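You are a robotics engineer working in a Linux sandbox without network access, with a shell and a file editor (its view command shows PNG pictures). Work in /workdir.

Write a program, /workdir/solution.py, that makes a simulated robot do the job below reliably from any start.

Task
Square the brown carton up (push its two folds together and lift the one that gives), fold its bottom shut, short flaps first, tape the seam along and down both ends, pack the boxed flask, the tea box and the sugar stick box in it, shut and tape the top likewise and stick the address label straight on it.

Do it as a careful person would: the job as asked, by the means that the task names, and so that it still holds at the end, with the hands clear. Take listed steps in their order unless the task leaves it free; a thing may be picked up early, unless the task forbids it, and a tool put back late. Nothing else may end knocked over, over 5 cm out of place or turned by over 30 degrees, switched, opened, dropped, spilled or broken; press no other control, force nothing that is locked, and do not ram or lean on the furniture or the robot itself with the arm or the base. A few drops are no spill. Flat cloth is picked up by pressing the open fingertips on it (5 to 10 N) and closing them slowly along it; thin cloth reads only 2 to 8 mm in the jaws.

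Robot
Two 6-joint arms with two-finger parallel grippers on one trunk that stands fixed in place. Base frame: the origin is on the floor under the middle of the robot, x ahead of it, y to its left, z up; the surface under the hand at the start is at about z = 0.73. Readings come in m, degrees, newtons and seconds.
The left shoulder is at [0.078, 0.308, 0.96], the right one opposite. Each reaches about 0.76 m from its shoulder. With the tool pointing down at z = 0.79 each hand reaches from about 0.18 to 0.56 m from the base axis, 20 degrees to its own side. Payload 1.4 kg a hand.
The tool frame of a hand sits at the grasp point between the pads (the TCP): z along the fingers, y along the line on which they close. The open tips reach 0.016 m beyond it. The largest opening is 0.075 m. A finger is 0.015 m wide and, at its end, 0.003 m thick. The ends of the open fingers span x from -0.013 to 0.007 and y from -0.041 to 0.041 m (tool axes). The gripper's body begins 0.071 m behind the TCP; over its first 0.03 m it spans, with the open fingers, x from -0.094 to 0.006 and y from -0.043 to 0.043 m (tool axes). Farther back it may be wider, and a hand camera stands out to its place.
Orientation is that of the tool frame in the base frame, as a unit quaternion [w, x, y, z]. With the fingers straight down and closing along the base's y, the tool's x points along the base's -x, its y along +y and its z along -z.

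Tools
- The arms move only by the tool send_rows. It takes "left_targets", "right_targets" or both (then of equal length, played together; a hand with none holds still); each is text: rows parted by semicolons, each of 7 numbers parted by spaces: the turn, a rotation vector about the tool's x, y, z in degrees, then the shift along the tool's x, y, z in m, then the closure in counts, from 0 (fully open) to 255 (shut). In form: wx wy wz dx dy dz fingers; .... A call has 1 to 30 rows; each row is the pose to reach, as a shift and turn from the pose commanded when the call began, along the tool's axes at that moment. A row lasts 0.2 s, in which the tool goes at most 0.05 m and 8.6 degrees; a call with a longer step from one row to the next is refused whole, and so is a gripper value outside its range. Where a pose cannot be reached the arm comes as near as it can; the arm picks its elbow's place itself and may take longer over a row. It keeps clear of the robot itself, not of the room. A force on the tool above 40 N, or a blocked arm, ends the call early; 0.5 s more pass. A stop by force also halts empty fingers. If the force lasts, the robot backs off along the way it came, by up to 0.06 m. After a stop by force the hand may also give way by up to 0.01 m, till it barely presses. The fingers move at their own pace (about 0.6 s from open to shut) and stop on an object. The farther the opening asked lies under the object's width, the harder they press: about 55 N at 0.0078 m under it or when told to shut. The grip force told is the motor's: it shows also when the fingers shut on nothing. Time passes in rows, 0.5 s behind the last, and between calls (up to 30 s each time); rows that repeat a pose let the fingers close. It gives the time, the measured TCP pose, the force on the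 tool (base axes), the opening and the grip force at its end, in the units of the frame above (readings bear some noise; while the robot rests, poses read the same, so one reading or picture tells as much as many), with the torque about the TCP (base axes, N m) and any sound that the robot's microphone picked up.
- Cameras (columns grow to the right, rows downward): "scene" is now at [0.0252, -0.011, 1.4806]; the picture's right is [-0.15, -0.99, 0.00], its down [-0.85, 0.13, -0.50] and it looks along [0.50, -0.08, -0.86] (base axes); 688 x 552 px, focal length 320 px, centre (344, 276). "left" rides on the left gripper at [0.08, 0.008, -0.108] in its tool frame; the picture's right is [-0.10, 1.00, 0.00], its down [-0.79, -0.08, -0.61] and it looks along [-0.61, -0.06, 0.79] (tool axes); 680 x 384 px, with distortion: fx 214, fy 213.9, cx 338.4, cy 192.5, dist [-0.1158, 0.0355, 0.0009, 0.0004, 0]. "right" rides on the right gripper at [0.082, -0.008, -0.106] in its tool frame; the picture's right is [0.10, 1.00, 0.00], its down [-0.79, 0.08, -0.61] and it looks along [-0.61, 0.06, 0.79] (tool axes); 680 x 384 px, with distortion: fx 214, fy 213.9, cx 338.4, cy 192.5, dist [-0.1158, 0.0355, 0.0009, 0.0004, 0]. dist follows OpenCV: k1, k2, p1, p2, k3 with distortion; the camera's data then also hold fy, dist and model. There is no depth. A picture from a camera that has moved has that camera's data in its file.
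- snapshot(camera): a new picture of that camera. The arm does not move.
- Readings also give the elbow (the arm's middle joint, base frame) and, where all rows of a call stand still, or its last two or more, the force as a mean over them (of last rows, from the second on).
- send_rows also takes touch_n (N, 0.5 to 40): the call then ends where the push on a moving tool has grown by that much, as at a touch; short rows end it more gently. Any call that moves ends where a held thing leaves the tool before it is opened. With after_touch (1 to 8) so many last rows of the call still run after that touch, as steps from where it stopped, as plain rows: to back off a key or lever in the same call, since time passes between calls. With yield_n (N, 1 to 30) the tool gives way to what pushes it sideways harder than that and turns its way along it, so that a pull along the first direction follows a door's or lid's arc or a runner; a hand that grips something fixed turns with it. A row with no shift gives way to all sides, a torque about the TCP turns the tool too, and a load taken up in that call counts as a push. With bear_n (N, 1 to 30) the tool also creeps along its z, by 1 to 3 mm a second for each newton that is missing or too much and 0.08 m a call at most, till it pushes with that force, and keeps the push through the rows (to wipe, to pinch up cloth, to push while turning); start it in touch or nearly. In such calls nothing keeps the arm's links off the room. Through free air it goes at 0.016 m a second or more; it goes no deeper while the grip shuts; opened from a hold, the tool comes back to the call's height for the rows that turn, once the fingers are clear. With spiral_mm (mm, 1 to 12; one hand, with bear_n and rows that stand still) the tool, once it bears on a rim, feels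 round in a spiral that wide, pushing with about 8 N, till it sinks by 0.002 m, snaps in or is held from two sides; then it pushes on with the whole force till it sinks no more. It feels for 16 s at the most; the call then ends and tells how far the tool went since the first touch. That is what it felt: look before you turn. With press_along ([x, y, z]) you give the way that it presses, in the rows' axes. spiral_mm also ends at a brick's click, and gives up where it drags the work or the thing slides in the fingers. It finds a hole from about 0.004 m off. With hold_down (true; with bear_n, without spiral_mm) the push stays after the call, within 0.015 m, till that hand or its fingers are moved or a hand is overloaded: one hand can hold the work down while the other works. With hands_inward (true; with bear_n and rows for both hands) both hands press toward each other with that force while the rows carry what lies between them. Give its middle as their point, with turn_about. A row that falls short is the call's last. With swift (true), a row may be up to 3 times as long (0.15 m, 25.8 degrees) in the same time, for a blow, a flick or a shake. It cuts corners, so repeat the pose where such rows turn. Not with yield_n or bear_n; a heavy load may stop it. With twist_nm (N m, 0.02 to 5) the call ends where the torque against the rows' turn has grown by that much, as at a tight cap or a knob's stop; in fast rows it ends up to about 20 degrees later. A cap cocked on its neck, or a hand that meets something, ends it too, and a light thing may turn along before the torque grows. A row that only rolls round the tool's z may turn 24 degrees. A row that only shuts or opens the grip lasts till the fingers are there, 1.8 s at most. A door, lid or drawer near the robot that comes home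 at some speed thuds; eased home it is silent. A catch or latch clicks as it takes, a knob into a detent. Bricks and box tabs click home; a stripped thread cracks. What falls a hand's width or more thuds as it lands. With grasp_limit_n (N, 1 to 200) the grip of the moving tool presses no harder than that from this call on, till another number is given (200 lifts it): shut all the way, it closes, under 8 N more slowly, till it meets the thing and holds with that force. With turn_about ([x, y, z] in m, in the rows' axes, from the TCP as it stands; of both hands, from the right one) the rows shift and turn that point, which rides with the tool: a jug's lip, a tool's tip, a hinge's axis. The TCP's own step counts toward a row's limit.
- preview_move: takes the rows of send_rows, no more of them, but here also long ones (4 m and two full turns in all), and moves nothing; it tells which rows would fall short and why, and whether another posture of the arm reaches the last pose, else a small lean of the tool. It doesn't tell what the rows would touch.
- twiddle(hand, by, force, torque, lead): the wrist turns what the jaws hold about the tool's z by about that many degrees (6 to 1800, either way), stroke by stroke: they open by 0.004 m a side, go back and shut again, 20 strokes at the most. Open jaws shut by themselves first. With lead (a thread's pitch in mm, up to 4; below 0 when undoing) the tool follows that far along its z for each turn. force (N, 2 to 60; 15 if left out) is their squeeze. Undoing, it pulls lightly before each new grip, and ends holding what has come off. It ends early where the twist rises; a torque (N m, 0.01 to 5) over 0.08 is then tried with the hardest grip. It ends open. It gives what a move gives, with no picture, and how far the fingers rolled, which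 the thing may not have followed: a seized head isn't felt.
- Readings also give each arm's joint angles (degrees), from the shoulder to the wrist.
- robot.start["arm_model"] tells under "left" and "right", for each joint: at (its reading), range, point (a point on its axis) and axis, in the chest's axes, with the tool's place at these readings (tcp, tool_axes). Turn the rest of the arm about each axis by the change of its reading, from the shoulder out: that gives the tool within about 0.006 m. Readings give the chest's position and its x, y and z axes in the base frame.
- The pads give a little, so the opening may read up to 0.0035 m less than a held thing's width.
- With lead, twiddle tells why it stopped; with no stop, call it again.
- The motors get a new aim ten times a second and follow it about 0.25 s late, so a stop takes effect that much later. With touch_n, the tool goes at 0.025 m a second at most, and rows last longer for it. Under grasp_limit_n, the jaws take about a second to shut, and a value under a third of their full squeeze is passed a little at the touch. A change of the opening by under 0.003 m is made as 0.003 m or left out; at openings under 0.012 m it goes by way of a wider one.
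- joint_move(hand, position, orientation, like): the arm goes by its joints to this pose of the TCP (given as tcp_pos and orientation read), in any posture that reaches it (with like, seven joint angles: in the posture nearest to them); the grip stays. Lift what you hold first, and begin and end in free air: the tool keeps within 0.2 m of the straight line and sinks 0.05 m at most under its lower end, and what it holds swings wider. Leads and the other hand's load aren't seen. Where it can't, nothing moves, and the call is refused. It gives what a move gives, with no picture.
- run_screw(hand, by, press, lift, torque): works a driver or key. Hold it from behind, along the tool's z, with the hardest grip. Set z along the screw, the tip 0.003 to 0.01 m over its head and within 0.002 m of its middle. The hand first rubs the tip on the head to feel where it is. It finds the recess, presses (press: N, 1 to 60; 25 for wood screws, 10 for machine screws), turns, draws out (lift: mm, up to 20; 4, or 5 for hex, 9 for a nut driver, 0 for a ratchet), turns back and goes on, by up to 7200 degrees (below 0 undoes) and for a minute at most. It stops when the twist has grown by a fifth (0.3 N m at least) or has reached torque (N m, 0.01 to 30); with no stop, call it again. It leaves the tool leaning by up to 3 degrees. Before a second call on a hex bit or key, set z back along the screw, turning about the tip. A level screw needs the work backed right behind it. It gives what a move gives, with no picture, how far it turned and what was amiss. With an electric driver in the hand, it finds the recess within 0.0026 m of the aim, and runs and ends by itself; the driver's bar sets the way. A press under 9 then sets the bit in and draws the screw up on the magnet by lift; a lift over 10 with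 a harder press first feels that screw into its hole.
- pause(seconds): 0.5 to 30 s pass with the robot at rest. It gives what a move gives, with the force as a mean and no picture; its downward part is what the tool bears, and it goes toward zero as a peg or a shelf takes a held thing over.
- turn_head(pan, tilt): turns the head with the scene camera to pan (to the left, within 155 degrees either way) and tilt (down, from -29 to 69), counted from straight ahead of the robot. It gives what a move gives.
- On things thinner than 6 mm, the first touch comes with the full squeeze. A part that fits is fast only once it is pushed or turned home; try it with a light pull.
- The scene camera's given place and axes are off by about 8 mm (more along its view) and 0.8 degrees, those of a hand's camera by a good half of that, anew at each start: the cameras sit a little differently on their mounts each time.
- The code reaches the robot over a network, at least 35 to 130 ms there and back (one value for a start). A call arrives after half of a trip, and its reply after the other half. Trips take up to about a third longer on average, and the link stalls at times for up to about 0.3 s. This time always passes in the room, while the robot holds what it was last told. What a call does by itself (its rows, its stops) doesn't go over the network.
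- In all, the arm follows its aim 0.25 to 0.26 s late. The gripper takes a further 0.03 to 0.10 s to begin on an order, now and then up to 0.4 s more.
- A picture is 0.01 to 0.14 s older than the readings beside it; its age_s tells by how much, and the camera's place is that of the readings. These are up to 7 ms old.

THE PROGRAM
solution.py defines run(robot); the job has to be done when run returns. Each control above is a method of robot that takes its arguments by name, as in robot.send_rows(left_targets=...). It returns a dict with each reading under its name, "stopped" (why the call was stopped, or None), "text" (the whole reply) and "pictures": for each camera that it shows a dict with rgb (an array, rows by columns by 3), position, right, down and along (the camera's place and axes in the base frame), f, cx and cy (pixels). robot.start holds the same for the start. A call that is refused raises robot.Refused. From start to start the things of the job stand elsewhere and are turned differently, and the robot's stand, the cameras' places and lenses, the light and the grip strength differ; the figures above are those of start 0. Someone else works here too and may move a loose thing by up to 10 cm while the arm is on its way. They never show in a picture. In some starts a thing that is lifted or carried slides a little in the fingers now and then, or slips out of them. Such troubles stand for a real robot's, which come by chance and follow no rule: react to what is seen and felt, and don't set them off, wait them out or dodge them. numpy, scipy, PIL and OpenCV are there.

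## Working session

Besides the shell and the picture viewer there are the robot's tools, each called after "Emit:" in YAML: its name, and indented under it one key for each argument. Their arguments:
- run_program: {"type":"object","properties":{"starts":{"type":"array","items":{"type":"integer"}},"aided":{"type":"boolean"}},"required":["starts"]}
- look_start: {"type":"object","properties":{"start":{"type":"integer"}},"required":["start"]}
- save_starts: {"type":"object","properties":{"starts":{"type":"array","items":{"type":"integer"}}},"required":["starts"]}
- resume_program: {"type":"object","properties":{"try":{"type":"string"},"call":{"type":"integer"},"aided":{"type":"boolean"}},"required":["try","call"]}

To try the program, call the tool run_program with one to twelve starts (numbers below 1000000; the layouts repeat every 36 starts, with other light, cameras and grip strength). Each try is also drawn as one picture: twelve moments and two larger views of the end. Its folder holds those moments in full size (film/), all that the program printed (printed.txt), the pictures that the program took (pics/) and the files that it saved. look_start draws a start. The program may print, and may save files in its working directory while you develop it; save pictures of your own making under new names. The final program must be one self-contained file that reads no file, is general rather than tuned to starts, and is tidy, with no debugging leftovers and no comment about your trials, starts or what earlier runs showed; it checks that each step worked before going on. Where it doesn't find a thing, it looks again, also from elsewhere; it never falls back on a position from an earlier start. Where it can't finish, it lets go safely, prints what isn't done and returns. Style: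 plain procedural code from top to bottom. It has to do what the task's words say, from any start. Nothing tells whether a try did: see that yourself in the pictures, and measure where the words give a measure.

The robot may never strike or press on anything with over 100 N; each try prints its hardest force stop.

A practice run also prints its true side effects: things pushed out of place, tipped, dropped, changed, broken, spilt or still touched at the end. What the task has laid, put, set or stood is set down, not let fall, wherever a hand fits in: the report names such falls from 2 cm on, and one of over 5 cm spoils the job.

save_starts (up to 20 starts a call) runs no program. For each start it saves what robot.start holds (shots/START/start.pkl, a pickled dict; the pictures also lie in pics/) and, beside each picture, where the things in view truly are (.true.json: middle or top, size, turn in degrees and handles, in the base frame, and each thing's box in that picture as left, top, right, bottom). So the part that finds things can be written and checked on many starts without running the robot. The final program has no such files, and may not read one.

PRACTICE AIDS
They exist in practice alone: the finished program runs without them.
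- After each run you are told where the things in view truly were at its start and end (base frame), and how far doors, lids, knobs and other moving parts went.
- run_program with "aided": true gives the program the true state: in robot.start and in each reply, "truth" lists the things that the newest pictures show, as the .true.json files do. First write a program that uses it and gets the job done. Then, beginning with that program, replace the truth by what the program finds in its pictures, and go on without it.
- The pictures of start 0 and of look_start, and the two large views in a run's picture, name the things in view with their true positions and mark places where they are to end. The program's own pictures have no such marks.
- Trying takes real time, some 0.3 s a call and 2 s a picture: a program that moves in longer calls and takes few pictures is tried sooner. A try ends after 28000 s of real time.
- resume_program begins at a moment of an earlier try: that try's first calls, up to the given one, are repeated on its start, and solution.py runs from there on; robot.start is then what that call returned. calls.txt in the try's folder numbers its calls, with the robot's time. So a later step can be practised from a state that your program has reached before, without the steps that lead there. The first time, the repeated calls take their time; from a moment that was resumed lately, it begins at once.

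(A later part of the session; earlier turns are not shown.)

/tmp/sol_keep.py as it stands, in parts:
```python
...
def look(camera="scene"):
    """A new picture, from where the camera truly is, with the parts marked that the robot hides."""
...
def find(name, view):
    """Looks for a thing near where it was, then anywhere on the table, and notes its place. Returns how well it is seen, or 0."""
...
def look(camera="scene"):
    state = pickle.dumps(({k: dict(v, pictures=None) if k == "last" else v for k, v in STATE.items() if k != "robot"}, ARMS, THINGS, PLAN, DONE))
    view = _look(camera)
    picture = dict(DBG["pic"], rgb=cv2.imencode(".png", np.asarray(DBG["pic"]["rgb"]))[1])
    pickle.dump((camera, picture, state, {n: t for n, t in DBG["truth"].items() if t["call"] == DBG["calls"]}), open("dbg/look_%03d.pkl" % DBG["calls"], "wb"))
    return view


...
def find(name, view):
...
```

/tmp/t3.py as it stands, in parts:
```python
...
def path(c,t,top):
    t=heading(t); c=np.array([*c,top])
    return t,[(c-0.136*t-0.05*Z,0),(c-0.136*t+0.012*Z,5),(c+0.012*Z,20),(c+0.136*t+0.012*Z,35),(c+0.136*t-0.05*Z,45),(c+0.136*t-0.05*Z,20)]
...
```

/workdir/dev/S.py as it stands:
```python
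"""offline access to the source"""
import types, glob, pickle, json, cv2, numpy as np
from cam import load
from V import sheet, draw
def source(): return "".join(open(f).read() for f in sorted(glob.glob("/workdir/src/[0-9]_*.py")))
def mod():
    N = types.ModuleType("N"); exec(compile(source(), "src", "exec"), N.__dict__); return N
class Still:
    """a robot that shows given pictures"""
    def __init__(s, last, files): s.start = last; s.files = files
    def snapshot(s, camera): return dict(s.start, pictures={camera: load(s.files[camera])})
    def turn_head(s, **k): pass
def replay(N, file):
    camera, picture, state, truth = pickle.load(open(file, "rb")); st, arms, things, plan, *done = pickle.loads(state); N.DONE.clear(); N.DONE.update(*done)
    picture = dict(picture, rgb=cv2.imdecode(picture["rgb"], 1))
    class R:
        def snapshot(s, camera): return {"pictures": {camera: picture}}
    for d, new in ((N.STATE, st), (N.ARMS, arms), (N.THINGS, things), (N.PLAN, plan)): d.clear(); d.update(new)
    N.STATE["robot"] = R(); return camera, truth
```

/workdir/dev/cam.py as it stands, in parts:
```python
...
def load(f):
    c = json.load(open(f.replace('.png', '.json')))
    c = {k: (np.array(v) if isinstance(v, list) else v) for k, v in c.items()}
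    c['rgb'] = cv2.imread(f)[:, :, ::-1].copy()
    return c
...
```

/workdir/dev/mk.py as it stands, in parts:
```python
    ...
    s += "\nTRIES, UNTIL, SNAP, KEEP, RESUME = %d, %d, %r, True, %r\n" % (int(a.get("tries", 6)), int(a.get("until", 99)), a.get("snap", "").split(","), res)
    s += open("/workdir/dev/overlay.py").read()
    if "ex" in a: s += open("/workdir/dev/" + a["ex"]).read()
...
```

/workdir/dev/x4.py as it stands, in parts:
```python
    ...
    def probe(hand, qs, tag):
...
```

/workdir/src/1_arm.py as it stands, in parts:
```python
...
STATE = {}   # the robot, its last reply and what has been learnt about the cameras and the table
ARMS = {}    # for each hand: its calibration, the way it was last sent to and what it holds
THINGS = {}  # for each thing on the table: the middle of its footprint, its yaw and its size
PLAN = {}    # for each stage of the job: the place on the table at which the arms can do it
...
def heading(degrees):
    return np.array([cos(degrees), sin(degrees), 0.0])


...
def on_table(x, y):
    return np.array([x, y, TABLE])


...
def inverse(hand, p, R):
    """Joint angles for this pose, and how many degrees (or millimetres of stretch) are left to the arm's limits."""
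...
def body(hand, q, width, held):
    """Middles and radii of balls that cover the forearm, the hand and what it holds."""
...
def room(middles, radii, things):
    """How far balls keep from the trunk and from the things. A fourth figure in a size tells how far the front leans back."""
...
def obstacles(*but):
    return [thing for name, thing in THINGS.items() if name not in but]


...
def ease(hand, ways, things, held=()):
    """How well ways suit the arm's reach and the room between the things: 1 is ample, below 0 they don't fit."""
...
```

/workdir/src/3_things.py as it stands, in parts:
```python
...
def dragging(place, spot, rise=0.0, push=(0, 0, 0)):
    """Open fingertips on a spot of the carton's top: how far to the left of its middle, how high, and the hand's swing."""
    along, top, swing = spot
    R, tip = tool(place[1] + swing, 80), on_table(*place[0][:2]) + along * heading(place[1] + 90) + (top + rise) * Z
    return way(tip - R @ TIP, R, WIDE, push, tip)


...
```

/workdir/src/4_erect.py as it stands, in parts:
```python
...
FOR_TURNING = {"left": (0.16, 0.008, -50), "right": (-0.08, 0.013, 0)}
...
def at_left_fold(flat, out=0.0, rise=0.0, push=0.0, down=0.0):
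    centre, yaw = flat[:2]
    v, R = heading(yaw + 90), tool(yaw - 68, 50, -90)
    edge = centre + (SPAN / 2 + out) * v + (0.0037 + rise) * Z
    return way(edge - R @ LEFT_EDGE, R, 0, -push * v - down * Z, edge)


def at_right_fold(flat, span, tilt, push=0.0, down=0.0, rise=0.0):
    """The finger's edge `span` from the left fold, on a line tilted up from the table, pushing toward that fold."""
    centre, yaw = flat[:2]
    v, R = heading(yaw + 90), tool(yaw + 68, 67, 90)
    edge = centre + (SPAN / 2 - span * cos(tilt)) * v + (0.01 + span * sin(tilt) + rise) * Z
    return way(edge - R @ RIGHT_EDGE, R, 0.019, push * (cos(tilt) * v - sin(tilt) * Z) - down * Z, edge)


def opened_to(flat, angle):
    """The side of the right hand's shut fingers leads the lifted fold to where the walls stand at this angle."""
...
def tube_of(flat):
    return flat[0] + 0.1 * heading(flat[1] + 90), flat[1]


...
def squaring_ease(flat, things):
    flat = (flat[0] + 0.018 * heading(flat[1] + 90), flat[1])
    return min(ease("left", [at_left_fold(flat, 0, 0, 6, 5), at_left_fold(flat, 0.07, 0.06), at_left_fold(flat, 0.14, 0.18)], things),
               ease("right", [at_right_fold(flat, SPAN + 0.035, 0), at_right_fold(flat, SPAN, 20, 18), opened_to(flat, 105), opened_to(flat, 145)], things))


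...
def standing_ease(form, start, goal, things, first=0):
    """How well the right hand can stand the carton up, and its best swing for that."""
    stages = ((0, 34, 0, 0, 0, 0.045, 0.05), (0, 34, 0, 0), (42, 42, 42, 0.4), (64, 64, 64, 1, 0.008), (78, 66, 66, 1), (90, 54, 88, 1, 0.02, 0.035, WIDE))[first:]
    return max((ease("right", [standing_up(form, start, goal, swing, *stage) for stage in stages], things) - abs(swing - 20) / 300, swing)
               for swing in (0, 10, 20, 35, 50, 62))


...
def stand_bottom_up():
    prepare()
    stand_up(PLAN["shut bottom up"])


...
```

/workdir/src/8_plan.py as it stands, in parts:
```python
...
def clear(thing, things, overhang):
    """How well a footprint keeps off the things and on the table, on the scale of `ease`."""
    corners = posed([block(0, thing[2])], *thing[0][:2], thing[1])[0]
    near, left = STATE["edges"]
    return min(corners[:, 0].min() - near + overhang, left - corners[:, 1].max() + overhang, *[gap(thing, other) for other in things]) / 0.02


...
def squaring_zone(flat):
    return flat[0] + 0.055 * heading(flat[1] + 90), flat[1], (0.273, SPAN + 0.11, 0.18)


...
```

```bash
cd /workdir; cat src/3_things.py
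```

```text
# ---------------------------------------------------------------- moving loose things

# A grasp is a thing's name with the TCP's place and the tool's axes in the thing's own frame.
WEIGHT = {"flask": 2.5, "tea": 0.7, "sugar": 1.0, "gun": 3.8}
GUN_BALLS = np.array([[0.033, 0.0075, 0.029, 0.06], [0.1, -0.035, 0.029, 0.036], [0.135, -0.045, 0.029, 0.03],
                      [-0.09, -0.018, 0.029, 0.02], [-0.135, -0.018, 0.029, 0.02]])
HANDLE = np.array([-0.052, -0.018, 0.026])
FOR_TAPING = ("gun", HANDLE, tool(180, 105))


def box_grasp(name, pitch, ahead):
    return name, np.array([ahead, 0, THINGS[name][2][2] - 0.004]), tool(0, pitch)


def holding(grasp, origin, axes, width=0.0, borne=1.0, push=(0, 0, 0), at=(0, 0, 0)):
    """The way that puts a grasped thing's frame at `origin`, bears part of its weight and pushes at its point `at`."""
    name, spot, grip = grasp
    weight, balance = borne * WEIGHT[name] * Z, np.array([0.02 * (name == "gun"), 0, 0.025])
    twist = np.cross(axes @ (balance - spot), weight) + np.cross(axes @ (at - spot), push)
    return way(origin + axes @ spot, axes @ grip, width, weight + push, twist=twist)


def over(grasp, place, rise, width=0.0, borne=0.0):
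    return holding(grasp, place[0] + rise * Z, turn(Z, place[1]), width, borne)


def cover(grasp, size=None):
    """Balls, in the tool's axes, that cover a grasped thing."""
    name, spot, grip = grasp
    balls = GUN_BALLS
    if name in BOXES:
        length, width, height = size
        balls = np.array([[x, 0, height / 2, 0.65 * width] for x in np.linspace(-0.5, 0.5, 4) * (length - width)])
    return [np.c_[(balls[:, :3] - spot) @ grip, balls[:, 3]]]


def grasp_ease(hand, grasp, place, things):
    return ease(hand, [over(grasp, place, rise, WIDE) for rise in (0, 0.075)], things)


def hovering(hand, place):
    """The way in which a held thing hangs over a place; higher if something tall stands close by."""
    ways = [over(ARMS[hand]["grasp"], place, rise, borne=1) for rise in (0.075, 0.11)]
    return max(ways, key=lambda option: ease(hand, [option], obstacles(), ARMS[hand]["held"]))


def pick_up(hand, grasp, yaw):
    """Takes a thing, whose yaw is counted as `yaw`, and lifts it a little."""
    name = grasp[0]
    place = THINGS[name] = (THINGS[name][0], yaw, THINGS[name][2])
    travel(hand, over(grasp, place, 0.06, WIDE))
    if find(name, look(hand)) and apart(place, THINGS[name]) < (0.022 if name == "gun" else 0.015):
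        place = blend(place, (THINGS[name][0], yaw + wrap(THINGS[name][1] - yaw, 180)), 0 if name == "gun" else 0.6)
    else:
        rest(hand)
        survey(name)
        check(apart(place, THINGS[name]) < 0.012, "the %s was moved" % name)
        travel(hand, over(grasp, place, 0.06, WIDE))
    move(hand, over(grasp, place, 0.04, WIDE), speed=0.1)
    trim(hand)
    move(hand, over(grasp, place, 0, WIDE), speed=0.08)
    if lag(hand)[2] > 0.006:
        trim(hand)
        move(hand, over(grasp, place, 0, WIDE), speed=0.08)
    check(lag(hand)[2] < 0.01, "the fingers don't get down beside the " + name)
    move(hand, over(grasp, place, 0), grasp_limit_n=200 if name == "gun" else 14)
    check(opening(hand) > 0.015, "the %s isn't in the jaws" % name)
    length, width, height = THINGS.pop(name)[2]
    if name in BOXES and abs(opening(hand) + 0.001 - height) < abs(opening(hand) + 0.001 - width):
        width, height = height, width
    ARMS[hand].update(held=cover(grasp, (length, width, height)), grasp=grasp, source=(*place[:2], (length, width, height)))
    move(hand, over(grasp, place, 0.01, borne=1), hovering(hand, place), speed=0.08)
    glance()


def vacant(place, size):
    return all(gap((*place[:2], size), THINGS[name]) > 0.003 for name in BOXES if name in THINGS)


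def put_down(hand, place):
    grasp = ARMS[hand]["grasp"]
    travel(hand, hovering(hand, place))
    glance()
    check(vacant(place, ARMS[hand]["source"][2]), "something lies where the %s is to go" % grasp[0])
    trim(hand)
    move(hand, over(grasp, place, 0.015, borne=1), speed=0.08)
    if lag(hand)[2] > 0.012:
        move(hand, hovering(hand, place), speed=0.08)
        raise Trouble("the %s doesn't get down to the table" % grasp[0])
    move(hand, over(grasp, place, 0, borne=1), over(grasp, place, -0.004), speed=0.05)
    width = min(opening(hand) + 0.025, WIDE)
    ARMS[hand]["held"] = []
    THINGS[grasp[0]] = (*place[:2], ARMS[hand]["source"][2])
    move(hand, over(grasp, place, 0, width))
    move(hand, over(grasp, place, 0.07, width), speed=0.1)


def put_back(hand):
    """Sets down what a hand holds where it came from, or on the nearest free spot."""
    centre, yaw, size = ARMS[hand]["source"]
    spots = [(centre + distance * heading(angle), yaw) for distance in (0, 0.03, 0.06, 0.09, 0.12) for angle in range(0, 360, 45)]
    free = [spot for spot in spots if vacant(spot, size) and grasp_ease(hand, ARMS[hand]["grasp"], spot, obstacles()) > 0]
    put_down(hand, (free + spots)[0])


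def let_go(hand):
    """Sets down what a hand holds, or opens it, and draws it back."""
    untrim(hand)
    if ARMS[hand]["held"] and opening(hand) > 0.015:
        put_back(hand)
    else:
        (p, R), width = pose(hand), min(opening(hand) + 0.015, WIDE)
        ARMS[hand]["held"] = []
        move(hand, *[way(p, R, width)] * 3, way(p - 0.06 * R[:, 2] + 0.02 * Z, R, width), speed=0.08)


def gun_grasp(start, goal, things):
    """How well the gun can be carried from one place to another, and the best grasp for that."""
    best = -np.inf, None
    for axes in [tool(0, pitch) for pitch in (65, 55, 72, 45, 38)] + [tool(180, pitch) for pitch in (105, 90, 75)]:
        rating = min(grasp_ease("right", ("gun", HANDLE, axes), place, things) for place in (start, goal))
        if rating > best[0]:
            best = rating, ("gun", HANDLE, axes)
    return best


def leading(hold, part, turned, tip, width=0.0):
    """The right hand on the gun, which is part of the way to its working place, turned, and tipped over about its length.
    The hold is a spot on the gun, the end to which the hand points, and the hand's pitch, swing and lean."""
    (centre, yaw, _), (roll, droop), (spot, end, pitch, swing, lean) = THINGS["gun"], STATE["attitude"], hold
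    grip = gun_frame((0, 0, 0), roll, droop)[1].T @ turn(Z, swing) @ turn(X, lean) @ tool(end, pitch)
    x = *(centre + part * (PLAN["gun"][0] + 0.04 * X - centre))[:2], yaw + turned
    middle, axes = gun_frame(x, roll + tip, np.interp(abs(tip), (0, 55, 84), (droop, 0, 19)))
    p, R = middle + axes @ spot, axes @ grip
    lowest = (p + R @ TIP)[2] - abs(R[2, 1]) * (width / 2 + 0.003)
    return way(p + max(TABLE + 0.003 - lowest, 0) * Z, R, width)


def best_stroke():
    """The hold on the gun's handle or roller, and the stroke, that gain most. The hand may be askew, to reach further."""
    (centre, yaw, _), (roll, droop), things = THINGS["gun"], STATE["attitude"], obstacles("gun")
    middle, axes = gun_frame((0, 0, 0), roll, droop)
    parts = [middle - TABLE * Z + part @ axes.T for part in (ROLL, NOSE)]
    bulk = [(centre + turn(Z, yaw) @ (part.mean(0) * (1, 1, 0)), yaw, np.r_[np.ptp(part, axis=0)[:2], part[:, 2].max()] - 0.015) for part in parts]
    strokes = [(part, turned, 0) for part in (1, 0.6, 0.3) for turned in (part * wrap(PLAN["gun"][1] - yaw), 0)]
    strokes += [(1, turned, {90: -55, 180: 84, 270: 55}[roll]) for turned in range(-175, 176, 25) if roll]
    spots = [(x, -0.018, 0) for x in (-0.075, -0.1, -0.13)] + [(0.1415, -0.0505, 0)]
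    best = -np.inf, None, None
    for hold in product(spots, (0, 180), (42, 55, 70, 90, 105, 118), (0, -25, 25), (0, -25, 25, -48, 48)):
        roller = hold[0][0] > 0
        askew = abs(hold[3]) + abs(hold[4]) + 30 * roller
        reach = min(ease("right", [leading(hold, 0, 0, 0, WIDE)], things + bulk[:2 - roller]), 0.5)
        for part, turned, tip in strokes:
            gain = 0.15 * part + (0.6 - abs(turned) / 500 if tip else 0.15 * bool(turned)) - askew / 100 - abs(hold[0][0])
            if reach + gain > best[0] and not (askew and tip or roller and turned):
                p, R = leading(hold, part, turned, tip)[:2]
                rating = min(reach, ease("right", [leading(hold, part, turned, 0), way(p, R, 0.05), way(p - 0.07 * R[:, 2] + 0.02 * Z, R, 0.05)], things))
                best = max(best, (rating + gain, hold, (part, turned, tip)))
    check(best[0] > -2, "the gun lies out of reach")
    return best[1:]


def lead_gun():
    """Draws the gun over the table toward its working place, and there tips it on to its next side unless it lies flat."""
    hold, (part, turned, tip) = best_stroke()
    (p, R), steps = leading(hold, 0, 0, 0, WIDE)[:2], np.linspace(0.125, 1, 8)
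    travel("right", way(p - 0.05 * R[:, 2] + 0.03 * Z, R, WIDE))
    move("right", way(p - 0.04 * R[:, 2], R), speed=0.08)
    trim("right")
    move("right", way(p, R), speed=0.06)
    move("right", leading(hold, 0, 0, 0, 0.055), leading(hold, 0, 0, 0), speed=0.03, grasp_limit_n=15 if any(hold[3:]) or hold[0][0] > 0 else 200)
    move("right", *[leading(hold, k * part, k * turned, 0) for k in steps], *[leading(hold, part, turned, k * tip) for k in steps], speed=0.06, spin=25)
    width = min(opening("right") + 0.03, WIDE)
    p, R = leading(hold, part, turned, tip, width)[:2]
    THINGS["gun"] = blend(THINGS["gun"], PLAN["gun"], part)[0], THINGS["gun"][1] + turned, THINGS["gun"][2]
    move("right", *[way(p, R, width)] * 4, way(p - 0.08 * R[:, 2], R, width), speed=0.06)
    rest("right")


def shift_gun(goal):
    """Carries the gun to a place. If it lies too far out or not on its side plate, that is put right first."""
    for _ in range(8):
        rating, grasp = gun_grasp(THINGS["gun"], goal, obstacles("gun"))
        if STATE["attitude"] == ON_PLATE and (rating > 0.15 or apart(THINGS["gun"], PLAN["gun"]) < 0.07):
            pick_up("right", grasp, THINGS["gun"][1])
            put_down("right", goal)
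            rest("right")
            survey("gun")
            return
        lead_gun()
        survey("gun")
    raise Trouble("the gun can't be laid flat within reach")


def towing(box, hold, up, width=0.0):
    """A hand from above on a standing flap. The hold is the flap's number, the place along it, and the hand's swing and pitch."""
    flap, along, swing, pitch = hold
    outward = box[1] + 90 * (flap + 1)
    R, tip = tool(outward + swing, pitch), box[0] + turn(Z, outward) @ [(0.1218, 0.0868)[flap % 2], along, up]
    return way(tip - R @ TIP, R, width)


def tow(place):
    """Draws the open carton by one of its flaps to a place, or as far toward it as one hold reaches."""
    start, things, goal = find_carton(), obstacles("carton"), on_rim(STATE["form"], place)

    def rating(option):
        hand, part, *hold = option
        return part + 0.2 * (hold[0] % 2) + min(0.6, ease(hand, [towing(box, hold, up, 0.05) for box in (start, blend(start, goal, part)) for up in (0.055, 0.12)], things))

    hand, part, *hold = max(product(HANDS, (1, 0.6), range(4), (0, -0.045, 0.045), (-90, 90), (75, 62, 90, 110, 125)), key=rating)
    goal = blend(start, goal, part)
    travel(hand, towing(start, hold, 0.125, 0.06))
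    confirm_carton()
    move(hand, towing(start, hold, 0.058, 0.06), speed=0.08)
    move(hand, towing(start, hold, 0.058), grasp_limit_n=40)
    check(opening(hand) > 0.0012, "a flap isn't in the jaws")
    move(hand, *[towing(blend(start, goal, part), hold, 0.06) for part in np.linspace(0.1, 1, 10)], speed=0.06, spin=20)
    note_carton(STATE["form"], goal)
    move(hand, *[towing(goal, hold, up, 0.04) for up in (0.06, 0.06, 0.06, 0.125)], speed=0.08)
    rest(hand)
    return find_carton()


def dragging(place, spot, rise=0.0, push=(0, 0, 0)):
    """Open fingertips on a spot of the carton's top: how far to the left of its middle, how high, and the hand's swing."""
    along, top, swing = spot
    R, tip = tool(place[1] + swing, 80), on_table(*place[0][:2]) + along * heading(place[1] + 90) + (top + rise) * Z
    return way(tip - R @ TIP, R, WIDE, push, tip)


def drag(start, goal, spots, press):
    """Slides the carton over the table with fingertips pressed on each hand's spot. Only two hands can turn it."""
    def through(*stages, speed):
        follow({hand: [dragging(blend(start, goal, part), spot, rise, press * (0.45 * pull * pulls[hand] - down * Z))
                       for part, rise, down, pull in stages] for hand, spot in spots.items()}, speed=speed, spin=20)

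    goal, pulls = blend(start, goal, 1 + min(0.4, 0.02 / len(spots) / apart(start, goal))), {}
    for hand, spot in spots.items():
        shift = dragging(goal, spot)[0] - dragging(start, spot)[0]
        pulls[hand] = shift / max(np.linalg.norm(shift), 0.02)
        travel(hand, dragging(start, spot, 0.05))
    confirm_carton()
    through((0, 0.015, 0, 0), speed=0.08)
    trim(*spots)
    through((0, 0, 0, 0), (0, 0, 1, 0), speed=0.05)
    through(*[(part, 0, 1, 1) for part in (0, 0.25, 0.5, 0.75, 1)], speed=0.06)
    through((1, 0, 1, 0), (1, 0, 0, 0), (1, 0.06, 0, 0), speed=0.08)


def slide_to(goal):
    """Slides the shut carton to a place, unless it is near enough, and returns how it then stands."""
    box = find_carton(SHUT)
    for _ in range(3):
        if apart(box, (goal[0], box[1])) > 0.02:
            drag(box, (goal[0], box[1]), {"right": (0, RIM[STATE["form"]] + 0.004, 0)}, 8)
            note_carton(STATE["form"], (goal[0], box[1]), SHUT)
            rest("right")
            box = find_carton(SHUT)
    return box
```

```bash
cd /workdir; export OMP_NUM_THREADS=1 OPENBLAS_NUM_THREADS=1; cat > /tmp/a1.py <<'E'
import sys; sys.path.insert(0,'/workdir/dev')
from S import *
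N=mod()
for run,k in (("111_start35",88),("111_start35",108),("111_start33",88)):
    import glob,os
    f=f"/workdir/runs/{run}/dbg/look_{k:03d}.pkl"
    if not os.path.exists(f): print(sorted(glob.glob(f"/workdir/runs/{run}/dbg/look_0[789]*"))); continue
    replay(N,f); v=N.look(); N.find("flat",v)
    T=N.THINGS; flat=T["flat"]; print(run,{n:(np.round(t[0][:2]*1000),round(t[1])) for n,t in T.items()})
    (centre,yaw),roomy=N.PLAN["square"],N.PLAN["turn"][0]
    for th,nm in ((N.obstacles("flat"),"all"),(N.obstacles("flat",*N.BOXES),"no boxes"),([],"none")):
        print(nm,[[round(N.ease(h,[N.dragging(pl,sp,r) for r in (0,.06)],th),2) for pl in (flat,(roomy,flat[1]),(roomy,yaw),(centre,yaw))] for h,sp in N.FOR_TURNING.items()])
E
python3 /tmp/a1.py
```

```text
111_start35 {'flat': (array([ 358., -201.]), -34), 'gun': (array([ 588., -660.]), -10), 'feeder': (array([671.,  79.]), 1), 'leaflet': (array([ 872., -237.]), -2), np.str_('sugar'): (array([425., 275.]), -42), np.str_('tea'): (array([589., 266.]), -11), np.str_('flask'): (array([484., 172.]), 19)}
all [[np.float64(-1.16), np.float64(-0.83), 1.0, np.float64(-7.93)], [1.0, 1.0, 1.0, 1.0]]
no boxes [[np.float64(-1.16), np.float64(-0.83), 1.0, np.float64(-7.93)], [1.0, 1.0, 1.0, 1.0]]
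none [[np.float64(-1.16), np.float64(-0.83), 1.0, np.float64(-7.93)], [1.0, 1.0, 1.0, 1.0]]
111_start35 {'flat': (array([ 366., -186.]), -35), 'gun': (array([ 588., -660.]), -10), 'feeder': (array([671.,  79.]), 1), 'leaflet': (array([ 872., -237.]), -2), np.str_('sugar'): (array([423., 277.]), -41), np.str_('tea'): (array([585., 266.]), -10), np.str_('flask'): (array([484., 171.]), 20)}
all [[np.float64(-1.26), np.float64(0.02), 1.0, np.float64(-7.93)], [1.0, 1.0, 1.0, 1.0]]
no boxes [[np.float64(-1.26), np.float64(0.02), 1.0, np.float64(-7.93)], [1.0, 1.0, 1.0, 1.0]]
none [[np.float64(-1.26), np.float64(0.02), 1.0, np.float64(-7.93)], [1.0, 1.0, 1.0, 1.0]]
111_start33 {'flat': (array([ 367., -212.]), -35), 'gun': (array([ 529., -625.]), 26), 'feeder': (array([623.,  23.]), -33), 'leaflet': (array([ 853., -200.]), -7), np.str_('sugar'): (array([577., 213.]), -12), np.str_('flask'): (array([342., 206.]), -77), np.str_('tea'): (array([451., 187.]), -77)}
all [[np.float64(-1.44), np.float64(-1.67), 1.0, 1.0], [1.0, 1.0, 1.0, 1.0]]
no boxes [[np.float64(-1.44), np.float64(-1.67), 1.0, 1.0], [1.0, 1.0, 1.0, 1.0]]
none [[np.float64(-1.44), np.float64(-1.67), 1.0, 1.0], [1.0, 1.0, 1.0, 1.0]]
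```

```bash
cd /workdir; export OMP_NUM_THREADS=1 OPENBLAS_NUM_THREADS=1; grep -h "robot's body" runs/1[01]*/log.txt runs/09*/log.txt | awk '{print $3,$4,$5}' | sort | uniq -c; cat > /tmp/a2.py <<'E'
import sys; sys.path.insert(0,'/workdir/dev')
from S import *
N=mod()
for run,k,rises in (("111_start13",93,(0.06,0.04,0.03,0.015,0)),("111_start13",124,(0.015,0))):
    replay(N,f"/workdir/runs/{run}/dbg/look_{k:03d}.pkl")
    flat=N.THINGS["flat"]; flat=(flat[0]+0.018*N.heading(flat[1]+90),flat[1]); print(N.ARMS["left"]["offset"].round(1),N.ARMS["left"]["shift"].round(3))
    for r in rises:
        p,R,w,wr=N.at_left_fold(flat,0,r); q=N.inverse("left",p,R)[0]
        for nm,qq in (("true",q),("read",q-N.ARMS["left"]["offset"])):
            m,rad=N.body("left",qq,0,())
            if nm=="read": m=m-N.ARMS["left"]["shift"]
            g=[N.room(m[i:i+1],rad[i:i+1],[]) for i in range(len(rad))]; i=int(np.argmin(g))
            print(r,nm,p.round(3),round(g[i]*1000),i,m[i].round(3),q.round())
E
python3 /tmp/a2.py; cat dev/x4.py | head -40
```

```text
      2 SHORT lay_on_end:1227 right
      8 SHORT lay_on_end:1457 left
      6 SHORT let_go:1017 right
      4 SHORT let_go:1083 left
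      1 SHORT pop_open:1129 left
      5 SHORT pop_open:1287 right
     10 SHORT pop_open:1289 right
      1 SHORT pop_open:1292 left
      2 SHORT pop_open:1294 left
     85 SHORT stand_back:2036 right
      5 SHORT stand_back:2273 right
      1 SHORT stand_up:1168 right
     57 SHORT stand_up:1209 right
     18 SHORT stand_up:1398 right
     12 SHORT stand_up:1400 right
[-0.1  0.4  0.3  2.1 -0.8  0.3] [0.011 0.004 0.001]
0.06 true [0.296 0.01  0.804] 13 21 [0.19  0.015 0.887] [ 43.  18. 148. -26.  85.  84.]
0.06 read [0.296 0.01  0.804] 9 21 [0.184 0.007 0.89 ] [ 43.  18. 148. -26.  85.  84.]
0.04 true [0.296 0.01  0.784] 8 21 [0.19  0.015 0.867] [ 43.  23. 149. -32.  85.  84.]
0.04 read [0.296 0.01  0.784] 2 21 [0.184 0.007 0.87 ] [ 43.  23. 149. -32.  85.  84.]
0.03 true [0.296 0.01  0.774] 8 21 [0.19  0.015 0.857] [ 43.  26. 149. -35.  85.  84.]
0.03 read [0.296 0.01  0.774] 2 21 [0.184 0.007 0.86 ] [ 43.  26. 149. -35.  85.  84.]
0.015 true [0.296 0.01  0.759] 8 21 [0.19  0.015 0.842] [ 43.  31. 148. -39.  85.  84.]
0.015 read [0.296 0.01  0.759] 2 21 [0.184 0.007 0.845] [ 43.  31. 148. -39.  85.  84.]
0 true [0.296 0.01  0.744] 8 21 [0.19  0.015 0.827] [ 43.  35. 148. -43.  85.  84.]
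0 read [0.296 0.01  0.744] 2 21 [0.184 0.007 0.83 ] [ 43.  35. 148. -43.  85.  84.]
[-0.1  0.4  0.3  2.1 -0.8  0.3] [0.011 0.004 0.001]
0.015 true [0.324 0.021 0.759] 37 21 [0.219 0.034 0.842] [ 36.  32. 143. -34.  77.  74.]
0.015 read [0.324 0.021 0.759] 31 21 [0.213 0.026 0.844] [ 36.  32. 143. -34.  77.  74.]
0 true [0.324 0.021 0.744] 37 21 [0.219 0.034 0.827] [ 36.  36. 143. -37.  77.  74.]
0 read [0.324 0.021 0.744] 31 21 [0.213 0.026 0.829] [ 36.  36. 143. -37.  77.  74.]


def experiment(robot):
    THINGS.clear()
    rest(*HANDS)
    rng, data, t0 = np.random.default_rng(1), [], time.time()

    def probe(hand, qs, tag):
        p0, R0 = ARMS[hand]["aim"]
        points, axes = forward(hand, np.array(qs))
        text = "; ".join("%.3f %.3f %.3f %.5f %.5f %.5f %d" % (*rotvec(R0.T @ R), *(R0.T @ (p - p0)), round(255 * (1 - ARMS[hand]["way"][2] / WIDE))) for p, R in zip(points[4], axes))
        try:
            r = robot.robot.preview_move(**{hand + "_targets": text})
            data.append((tag, hand, np.array(qs), {h: (joints(h), opening(h)) for h in HANDS}, r["text"][:700]))
        except robot.Refused as e:
            data.append((tag, hand, None, None, str(e)[:200]))

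    def line(hand, clearance, lo, hi, tag):
        q0 = joints(hand)
        for _ in range(3000):
            q1, m = inverse(hand, rng.uniform(lo, hi), tool(rng.uniform(-70, 110) * -SIDE[hand], rng.uniform(0, 90), rng.uniform(-100, 100)))
            if m < 3 or clearance(q1[None])[0] > -0.025:
                continue
            qs = np.linspace(q0, q1, 200)
            c = clearance(qs)
            a, b = np.argmax(c < 0.06), np.argmax(c < -0.025)
            if a > 8 and b - a >= 5 and forward(hand, qs[:b])[0][4][:, 2].min() > 0.735:
                return probe(hand, np.vstack([np.linspace(q0, qs[a], 9)[1:], np.linspace(qs[a], qs[b], 23)[1:]]), tag)

    def to_body(q):
        return room(*body("right", q, 0.02, ()), [])

    for start in (way([0.45, -0.25, 0.95], tool(20, 50), 0.02), way([0.42, -0.1, 0.9], tool(50, 30, -90), 0.02), way([0.42, -0.3, 0.86], tool(0, 70), 0.02)):
        travel("right", start)
        for _ in range(170):
            line("right", to_body, (0.05, -0.5, 0.74), (0.42, 0.15, 1.1), "body")
    pickle.dump(data, open("probe.pkl", "wb"))
    print(len(data), time.time() - t0)
    for form, x, y, yaw in (("bottom up", 0.483, -0.082, 58), ("bottom up", 0.44, -0.13, 67), ("upright", 0.46, -0.14, 52), ("upright", 0.44, -0.17, 60)):
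        box = on_rim(form, (on_table(x, y), yaw))
```

```bash
cd /workdir; export OMP_NUM_THREADS=1 OPENBLAS_NUM_THREADS=1; cat > /tmp/a3.py <<'E'
import sys,re; sys.path.insert(0,'/workdir/dev')
from S import *
N=mod()
D=pickle.load(open('/workdir/runs/103_start22/probe.pkl','rb'))
for h in N.HANDS: N.ARMS[h]=dict(offset=np.zeros(6),shift=np.zeros(3))
res={}
for tag,hand,qs,st,text in D:
    if tag!="body" or qs is None: continue
    m=re.search(r"row (\d+)[^;]*robot's body",text)
    if not m: continue
    k=int(m[1])-1
    mid,rad=N.body(hand,qs[k],0.02,())
    g=[N.room(mid[i:i+1],rad[i:i+1],[]) for i in range(len(rad))]; i=int(np.argmin(g))
    res.setdefault(i,[]).append(g[i]*1000)
for i,v in sorted(res.items()): print(i,len(v),np.percentile(v,[10,50,90]).round())
E
python3 /tmp/a3.py; grep -h "robot's body" runs/1[01]*/log.txt | grep -v stand_back | grep -E "stand_up|lay_on|pop_open" | cut -c1-150 | awk '{print $4,$5,$(NF-5),$(NF-4)}' | sort | uniq -c | sort -k2 | head -5;  grep -l "robot's body" runs/1[01]*/log.txt
```

```text
0 1 [-18. -18. -18.]
2 1 [-26. -26. -26.]
5 3 [-22.  -4.   5.]
6 7 [-22. -13. -10.]
7 2 [-25. -20. -15.]
8 12 [-13. -11.  -4.]
9 18 [-14.  -9.  -6.]
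10 30 [-16.  -9.  -2.]
11 10 [-10.  -6.   5.]
12 2 [-8. -6. -4.]
13 8 [-12.  -7.   0.]
14 6 [-9. -8. -5.]
15 37 [-17. -10.  -3.]
16 4 [-16. -11.  -6.]
17 40 [-15.  -9.  -5.]
18 2 [-4. -3. -2.]
19 4 [-19. -11.  -9.]
21 123 [-19.  -8.   4.]
      1 lay_on_end:1457 left by 0.011
      1 lay_on_end:1457 left by 0.013
      1 lay_on_end:1457 left by 0.015
      1 lay_on_end:1457 left by 0.018
      1 lay_on_end:1457 left by 0.024
runs/102_start13/log.txt
runs/102_start19/log.txt
runs/110_start35/log.txt
runs/111_start11/log.txt
runs/111_start13/log.txt
runs/111_start32/log.txt
```

```bash
cd /workdir; export OMP_NUM_THREADS=1 OPENBLAS_NUM_THREADS=1; cat > /tmp/a4.py <<'E'
import sys,re; sys.path.insert(0,'/workdir/dev')
from S import *
N=mod()
replay(N,"/workdir/runs/111_start13/dbg/look_033.pkl")
print({n:(np.round(t[0][:2]*1000).tolist(),round(t[1])) for n,t in N.THINGS.items()},N.STATE["edges"])
around=N.obstacles(*N.BOXES,"flat")
out=[]
for x in np.arange(.33,.52,.01):
  for y in np.arange(-.36,-.12,.01):
    for yaw in (-15,-10,-5,0,5,10,15,20,25):
        pl=(N.on_table(x,y),yaw); c=N.clear(N.squaring_zone(pl),around,.08)
        if c<0: continue
        s=N.squaring_ease(pl,around)
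        if s<0: continue
        st=N.standing_ease("lying",N.tube_of(pl),N.PLAN["shut bottom up"],around)[0]
        out.append((min(c,s,st),x,y,yaw,c,s,st))
for o in sorted(out,reverse=True)[:25]: print(np.round(o,2))
E
python3 /tmp/a4.py
```

```text
{'flask': ([265.0, 58.0], 96), 'tea': ([404.0, 119.0], 27), 'sugar': ([397.0, -5.0], 46), 'flat': ([474.0, -310.0], -2), 'gun': ([441.0, -648.0], 13), 'feeder': ([542.0, 59.0], 0), 'leaflet': ([776.0, -302.0], -1)} (np.float64(0.20364471386650565), np.float64(0.3484919063357377))
[ 0.24  0.37 -0.21 15.    0.44  0.24  0.4 ]
[ 0.24  0.37 -0.2  15.    0.31  0.24  0.46]
[ 0.18  0.37 -0.19 15.    0.18  0.24  0.44]
[ 0.16  0.35 -0.2  10.    0.54  0.52  0.16]
[ 0.08  0.37 -0.22 15.    0.57  0.24  0.08]
[ 0.08  0.38 -0.22 15.    0.08  0.17  0.08]
[ 0.05  0.35 -0.21 10.    0.62  0.52  0.05]
[ 0.04  0.36 -0.2  10.    0.04  0.97  0.29]
[ 0.03  0.35 -0.19 10.    0.45  0.52  0.03]
[ 0.02  0.38 -0.23 15.    0.21  0.02  0.08]
[ 0.    0.37 -0.18 15.    0.05  0.24  0.  ]
[-0.03  0.36 -0.21 10.    0.13  0.97 -0.03]
[-0.14  0.37 -0.23 15.    0.7   0.16 -0.14]
[-0.18  0.37 -0.26 10.    0.07  0.14 -0.18]
[-0.19  0.35 -0.22 10.    0.71  0.52 -0.19]
[-0.2   0.34 -0.19 10.    0.94  0.12 -0.2 ]
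[-2.3e-01  3.7e-01 -2.4e-01  1.5e+01  8.3e-01  1.0e-02 -2.3e-01]
[-0.25  0.36 -0.23 10.    0.3   0.73 -0.25]
[-0.25  0.36 -0.24 10.    0.39  0.59 -0.25]
[-0.25  0.36 -0.22 10.    0.22  0.86 -0.25]
[-0.31  0.35 -0.23 10.    0.8   0.52 -0.31]
[-0.34  0.34 -0.21 10.    1.11  0.12 -0.34]
[-0.34  0.34 -0.22 10.    1.2   0.12 -0.34]
[-0.34  0.34 -0.23 10.    1.29  0.12 -0.34]
[-0.34  0.34 -0.2  10.    1.03  0.12 -0.34]
```

```bash
cd /workdir; for r in runs/11[01]_* runs/109_*; do echo -n "$r: "; grep -h "over_fold" $r/log.txt | grep -o "C=\[[^]]*\]" | tr '\n' ' '; grep -h "over_fold" $r/log.txt | grep -o "lw=[0-9]*" | tr '\n' ' '; echo; done
```

```text
runs/110_start12: lw=103 lw=82 
runs/110_start21: C=[441,-125,733,-84,1] C=[441,-143,732,-85,0] lw=103 lw=81 
runs/110_start23: lw=103 lw=106 lw=81 
runs/110_start24: C=[421,-77,733,-81,1] C=[425,-101,732,-81,0] lw=102 lw=80 
runs/110_start26: C=[403,-54,733,-77,1] C=[408,-78,732,-77,0] lw=103 lw=80 
runs/110_start27: lw=102 lw=105 lw=80 
runs/110_start28: lw=102 lw=80 
runs/110_start29: C=[382,-56,733,-76,1] C=[388,-82,732,-77,0] lw=102 lw=104 lw=80 
runs/110_start31: C=[436,-153,733,-91,1] C=[437,-175,732,-91,0] lw=102 lw=79 
runs/110_start32: lw=102 lw=105 lw=82 
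runs/110_start33: lw=104 lw=107 lw=81 
runs/110_start35: 
runs/111_start0: C=[396,-152,733,-90,1] C=[395,-195,732,-90,0] lw=102 lw=112 lw=82 lw=79 
runs/111_start11: C=[366,-60,733,-75,1] C=[378,-96,732,-75,0] lw=98 lw=107 lw=83 
runs/111_start12: C=[433,-134,733,-80,1] C=[439,-153,732,-79,0] lw=102 lw=82 
runs/111_start13: C=[351,-109,732,-79,0] C=[311,-116,732,-102,0] C=[315,-114,732,-102,0] lw=98 lw=107 lw=89 
runs/111_start21: C=[454,-120,733,-83,1] C=[456,-147,732,-82,0] lw=101 lw=82 
runs/111_start24: C=[422,-98,733,-81,1] C=[424,-119,732,-81,0] lw=102 lw=79 
runs/111_start32: lw=102 lw=105 lw=82 
runs/111_start33: lw=102 lw=79 
runs/111_start35: C=[454,-199,733,-99,1] C=[447,-229,732,-99,0] lw=103 lw=107 lw=83 
runs/111_start4: C=[439,-243,733,-111,1] C=[431,-256,732,-111,0] lw=103 lw=79 
runs/109_start1: C=[397,-51,733,-76,1] C=[402,-70,732,-76,0] lw=103 lw=79 
runs/109_start12: C=[433,-136,733,-80,1] C=[438,-153,732,-80,0] lw=103 lw=82 
runs/109_start14: lw=103 lw=81 
runs/109_start15: C=[388,-148,733,-80,1] C=[393,-166,732,-80,0] lw=102 lw=79 
runs/109_start16: C=[409,-178,733,-107,1] C=[402,-202,732,-107,0] lw=101 lw=104 lw=81 
runs/109_start17: lw=101 lw=80 
runs/109_start18: C=[426,-78,733,-83,1] C=[429,-104,732,-83,0] lw=104 lw=81 
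runs/109_start20: C=[462,-89,733,-93,1] C=[457,-125,732,-93,0] lw=102 lw=109 lw=83 
runs/109_start3: C=[385,-68,733,-77,1] C=[398,-118,732,-77,0] lw=102 lw=113 lw=81 lw=78 
runs/109_start6: C=[459,-109,733,-96,1] C=[456,-138,732,-96,0] lw=100 lw=104 lw=80 
```

```bash
cd /workdir; ls runs/111_start13/film; grep -E "^13[0-6] " runs/111_start13/log.txt | cut -c1-260; cat runs/111_start13/printed.txt | tail; ls runs/111_start13
```

```text
00_0s.png
01_20s.png
02_62s.png
03_86s.png
04_115s.png
05_156s.png
06_188s.png
07_252s.png
08_254s.png
09_255s.png
10_257s.png
11_257s.png
130 231s pop_open:1304 |L[322,23,745] e[-2,2,1] r1 F[-3,8,7] o0.0 |R[389,-346,891] e[-17,39,1] r9 F[2,-3,1] o18.5 | C=[352,-106,740,-81,4] lw=48  
131 235s over_fold:1314 |L[322,24,745] e[-2,2,1] r1 F[-1,4,5] o0.0 |R[370,-197,917] e[0,-6,7] r2 F[-2,-3,7] o0.0 | C=[351,-109,732,-79,0] lt=18 lw=98  
132 237s over_fold:1315 |L[291,158,923] e[-4,0,-1] r1 F[-1,-2,-2] o0.0 |R e[-1,-6,7] r2 F[-1,-4,6] o0.0 |  
133 244s over_fold:1318 |R[374,-213,902] e[-4,13,-11] r3 F[0,1,0] o0.0 | C=[311,-116,732,-102,0] lt=6 lw=107  
134 246s over_fold:1320 |R[384,-260,946] e[-1,2,-6] r1 F[2,1,0] o0.0 | lw=89  
135 249s over_fold:1321T |L[204,559,1019] e[4,-1,-1] r0 F[0,-2,-1] o74.9 | C=[315,-114,732,-102,0]  
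136 252s over_fold:1321T |R[202,-559,1015] e[2,1,-5] r0 F[2,-1,1] o74.9 |  
Trying to square the carton: the fingers aren't at the folds.
Trying to square the carton: the left arm doesn't reach.
Trying to square the carton: the left arm doesn't reach.
Trying to square the carton: the left arm doesn't reach.
Not done: square the carton, stand it bottom up, shut and tape the bottom, lay it on its end, stand it upright, pack the flask, pack the tea, pack the sugar, shut and tape the top, put the gun back, stick the label on.
calls.txt
dbg
film
film.png
log.txt
pics
printed.txt
solution.py
```

View /workdir/runs/111_start13/film.png

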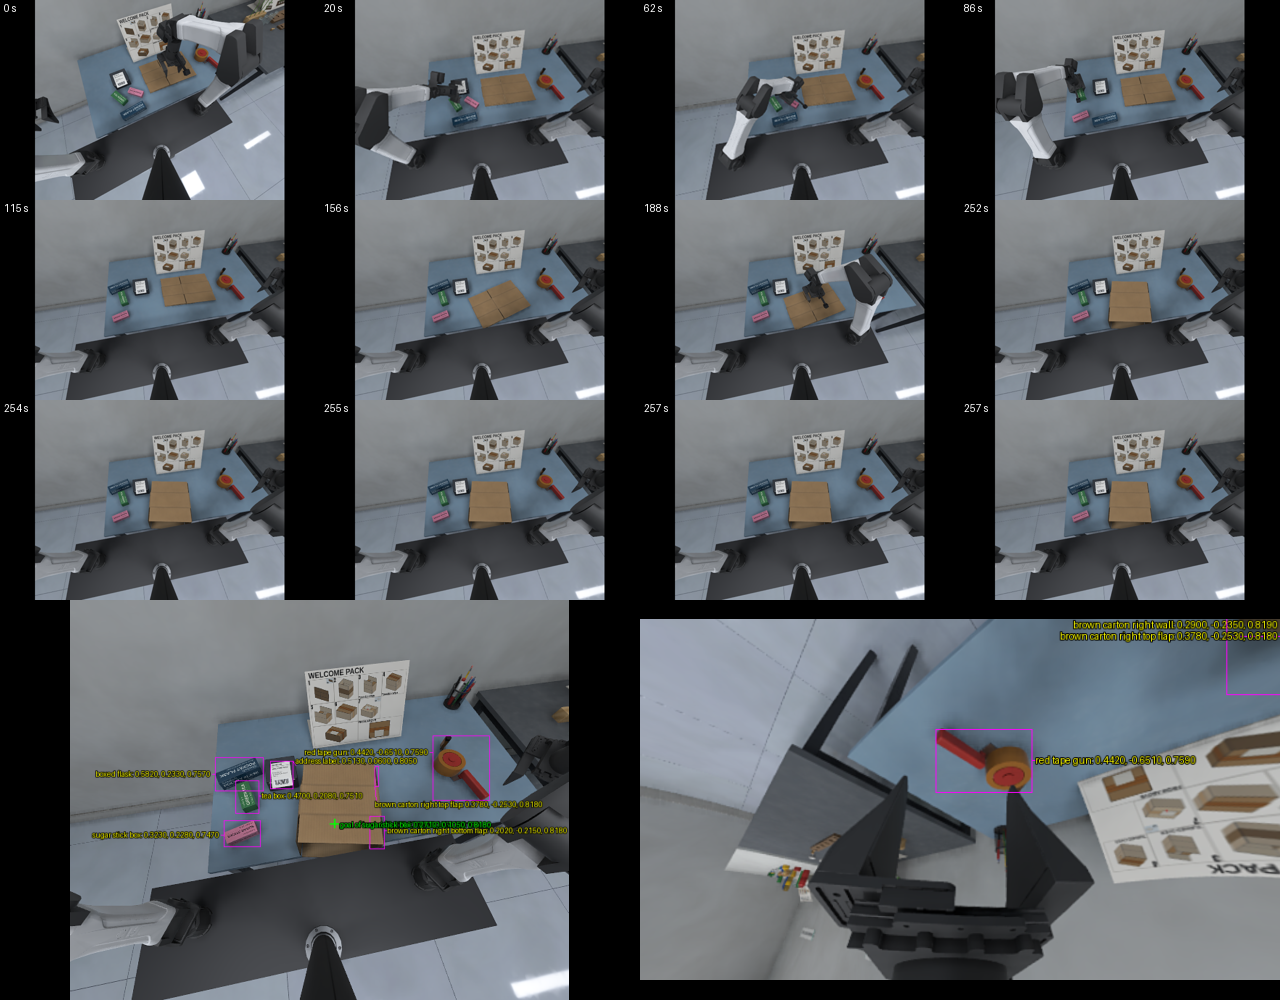

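```bash
cd /workdir; export OMP_NUM_THREADS=1 OPENBLAS_NUM_THREADS=1; cat > /tmp/a4.py <<'E'
import sys,re; sys.path.insert(0,'/workdir/dev')
from S import *
N=mod()
replay(N,"/workdir/runs/111_start13/dbg/look_033.pkl")
around=N.obstacles(*N.BOXES,"flat")
def parts(pl):
    flat=(pl[0]+0.018*N.heading(pl[1]+90),pl[1]); S=N.SPAN
    return (N.clear(N.squaring_zone(pl),around,.08),
      N.ease("left",[N.at_left_fold(flat,0,0,6,5),N.at_left_fold(flat,.07,.06),N.at_left_fold(flat,.14,.18)],around),
      N.ease("right",[N.at_right_fold(flat,S+.035,0),N.at_right_fold(flat,S,20,18),N.opened_to(flat,105),N.opened_to(flat,145)],around),
      N.standing_ease("lying",N.tube_of(pl),N.PLAN["shut bottom up"],around)[0])
for yaw in (-25,-15,-5,5,15,25):
  print("yaw",yaw)
  for x in np.arange(.48,.33,-.02):
    row=""
    for y in np.arange(-.16,-.41,-.02):
        r=parts((N.on_table(x,y),yaw)); row+=" "+"".join(c.upper() if v<-.3 else c if v<.3 else "." for c,v in zip("clrs",r))
    print("%.2f"%x,row)
E
python3 /tmp/a4.py
```

```text
yaw -25
0.48  CLR. CLR. CLR. CLR. CLR. CLR. CLR. CLR. CLR. CLR. CLR. CLR. CLR.
0.46  CLR. CLR. CLR. CLR. CLR. CLR. CLR. CLR. CLR. CLR. CLR. CLR. CLR.
0.44  CLR. CLR. CLR. CLR. CLR. CLR. CLR. CLR. CLR. CLR. CLR. CLR. CLR.
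0.42  CLR. CLR. CLR. CLR. CLR. CLR. CLR. CLR. CLR. cLR. CLR. CLR. CLR.
0.40  CLR. CLR. CLR. CLR. CLR. CLR. CLR. CLR. cLr. cLR. CLR. CLR. CLR.
0.38  CLR. CLR. CLR. CLR. CLR. CLR. CLR. CLr. .Lr. cLR. CLR. CLR. CLR.
0.36  CLRs CLR. CLR. CLRs CLR. CLR. CLr. cL.. .lr. .lR. CLR. CLR. CLR.
0.34  CLRS CLRS CLRs CLRS CLRs CLRs CLrs .L.. .l.. ..r. c.rs C.rs Clrs
yaw -15
0.48  CLR. CLR. CLR. CLR. CLR. CLR. CLR. CLR. CLR. CLR. CLR. CLR. CLR.
0.46  CLR. CLR. CLR. CLR. CLR. CLR. CLR. CLR. cLR. CLR. CLR. CLR. CLR.
0.44  CLR. CLR. CLR. CLR. CLR. CLR. CLr. CLR. cLR. ClR. C.R. ClR. CLR.
0.42  CLR. CLR. CLR. CLR. CLR. CLr. CLr. CLR. cLR. clR. C.R. C.R. C.R.
0.40  CLR. CLR. CLR. CLR. CLR. CLr. CLr. CLr. .LR. clR. C.R. C.R. C.R.
0.38  CLR. CLR. CLR. CLRs CLr. CL.. CLr. cLr. .LR. clR. C.R. C.R. C.R.
0.36  CLR. CLRs CLRs CLrS CLrS CL.s CLrs cLrs .LR. ..Rs C.Rs C.Rs C.Rs
0.34  CLRs CLRS CLRs CLrS CL.S CL.s CL.S cLrS .LRS ..RS c.RS C.RS C.RS
yaw -5
0.48  CLR. CLR. CLR. CLR. CLR. CLr. CLR. CLR. cLR. cLR. C.R. C.R. C.R.
0.46  CLR. CLR. CLR. CLR. CLr. CLr. CLR. CLR. cLR. cLR. C.R. C.R. C.R.
0.44  CLR. CLR. CLR. CLr. CL.. CLr. CLR. CLR. cLR. cLR. C.R. C.Rs C.Rs
0.42  CLR. CLR. CLR. CL.. CL.. CLr. CLr. CLR. .LR. cLR. C.Rs C.Rs C.RS
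0.40  CLR. CLR. CLr. CL.. CL.. CLr. CLr. CLR. .LR. .LR. C.Rs C.RS C.RS
0.38  CLR. CLRS CL.. CL.s CL.s CLr. CLrs ClR. .lRs .lRs c.Rs C.Rs C.RS
0.36  C.Rs C.rS C..s C..s C..S C..s C.rs C.Rs ..RS ..RS c.RS C.RS C.RS
0.34  C.RS C.rS C..S C..s C..S C..S C.rS C.rS ..RS ..RS c.RS C.RS C.RS
yaw 5
0.48  CLR. CLr. CLr. CLR. CLR. CLR. CLR. CLR. cLR. .LR. clR. C.R. C.R.
0.46  CLR. CL.. CL.. CLr. CLR. CLR. CLR. CLR. CLRs .LRs clRs C.Rs C.Rs
0.44  CLr. CL.. CL.. CL.. CLr. CLr. CLR. CLR. CLRs .lRS c.RS C.RS C.RS
0.42  Cl.. Cl.. Cl.. Cl.. Cl.. Clr. ClR. ClRs C.RS ..RS c.RS C.RS C.RS
0.40  C... C..s C... C... C... C.r. C.r. C.R. C.Rs ..RS c.RS C.RS C.RS
0.38  C... C..S C..s C... C..s C.r. C.rs C.Rs C.Rs ..RS ..RS C.RS C.RS
0.36  C..S C..S C..s C... C..s C.rS C.rS C.RS c.RS ..RS ..RS c.RS C.RS
0.34  c..S c..S c..S ...S ...S ...S ..rS ..RS ..RS ..RS ..RS c.RS C.RS
yaw 15
0.48  ClR. CLR. CLR. CLR. CLR. CLR. ClR. ClRs ClR. c.Rs c.Rs C.Rs C.Rs
0.46  C.R. C.R. C.R. C.R. C.R. C.Rs C.R. C.RS C.Rs c.Rs c.RS C.RS C.RS
0.44  C.r. C.R. C.R. C.R. C.R. C.Rs C.Rs C.RS C.RS c.RS ..RS C.RS C.RS
0.42  C... C.r. C.r. C.R. C.R. C.Rs C.RS C.RS C.RS c.RS ..RS C.RS C.RS
0.40  C... C... C.r. C.r. C.R. C.Rs c.RS c.RS ..RS ..RS ..RS c.RS C.RS
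0.38  C... C..s c... c.rs ..rs ..Rs ..RS ..RS ..RS ..RS ..RS c.RS C.RS
0.36  cl.s .l.s .l.s .l.s .lrS .lrS .lRS .lRS .lRS .lRS .lRS .lRS ClRS
0.34  cL.S cL.s cL.s cL.S cL.S cLrS cLrS cLRS cLRS cLRS cLRS cLRS CLRS
yaw 25
0.48  C.R. C.R. C.R. C.R. C.R. C.R. C.Rs C.Rs C.RS C.RS C.RS C.RS C.RS
0.46  C.R. C.R. C.R. C.Rs C.Rs C.Rs C.RS C.RS c.RS c.RS C.RS C.RS C.RS
0.44  C.R. C.R. C.Rs C.Rs C.RS c.RS c.RS ..RS ..RS ..RS C.RS C.RS C.RS
0.42  ClR. ClR. ClRs clRS clRS .lRS .lRS .lRS .lRS .lRS ClRS ClRS ClRS
0.40  ClR. clR. clRs .lRS .lRS .lRS .lRS .lRS .lRS .lRS clRS ClRS ClRS
0.38  cLrs cLR. cLRs cLRS cLRS cLRS cLRS cLRS cLRS cLRS cLRS CLRS CLRS
0.36  CLrs CLrs CLrS CLRS CLRS CLRS CLRS CLRS CLRS CLRS CLRS CLRS CLRS
0.34  CLrS CLrS CLrS CLrS CLRS CLRS CLRS CLRS CLRS CLRS CLRS CLRS CLRS
```

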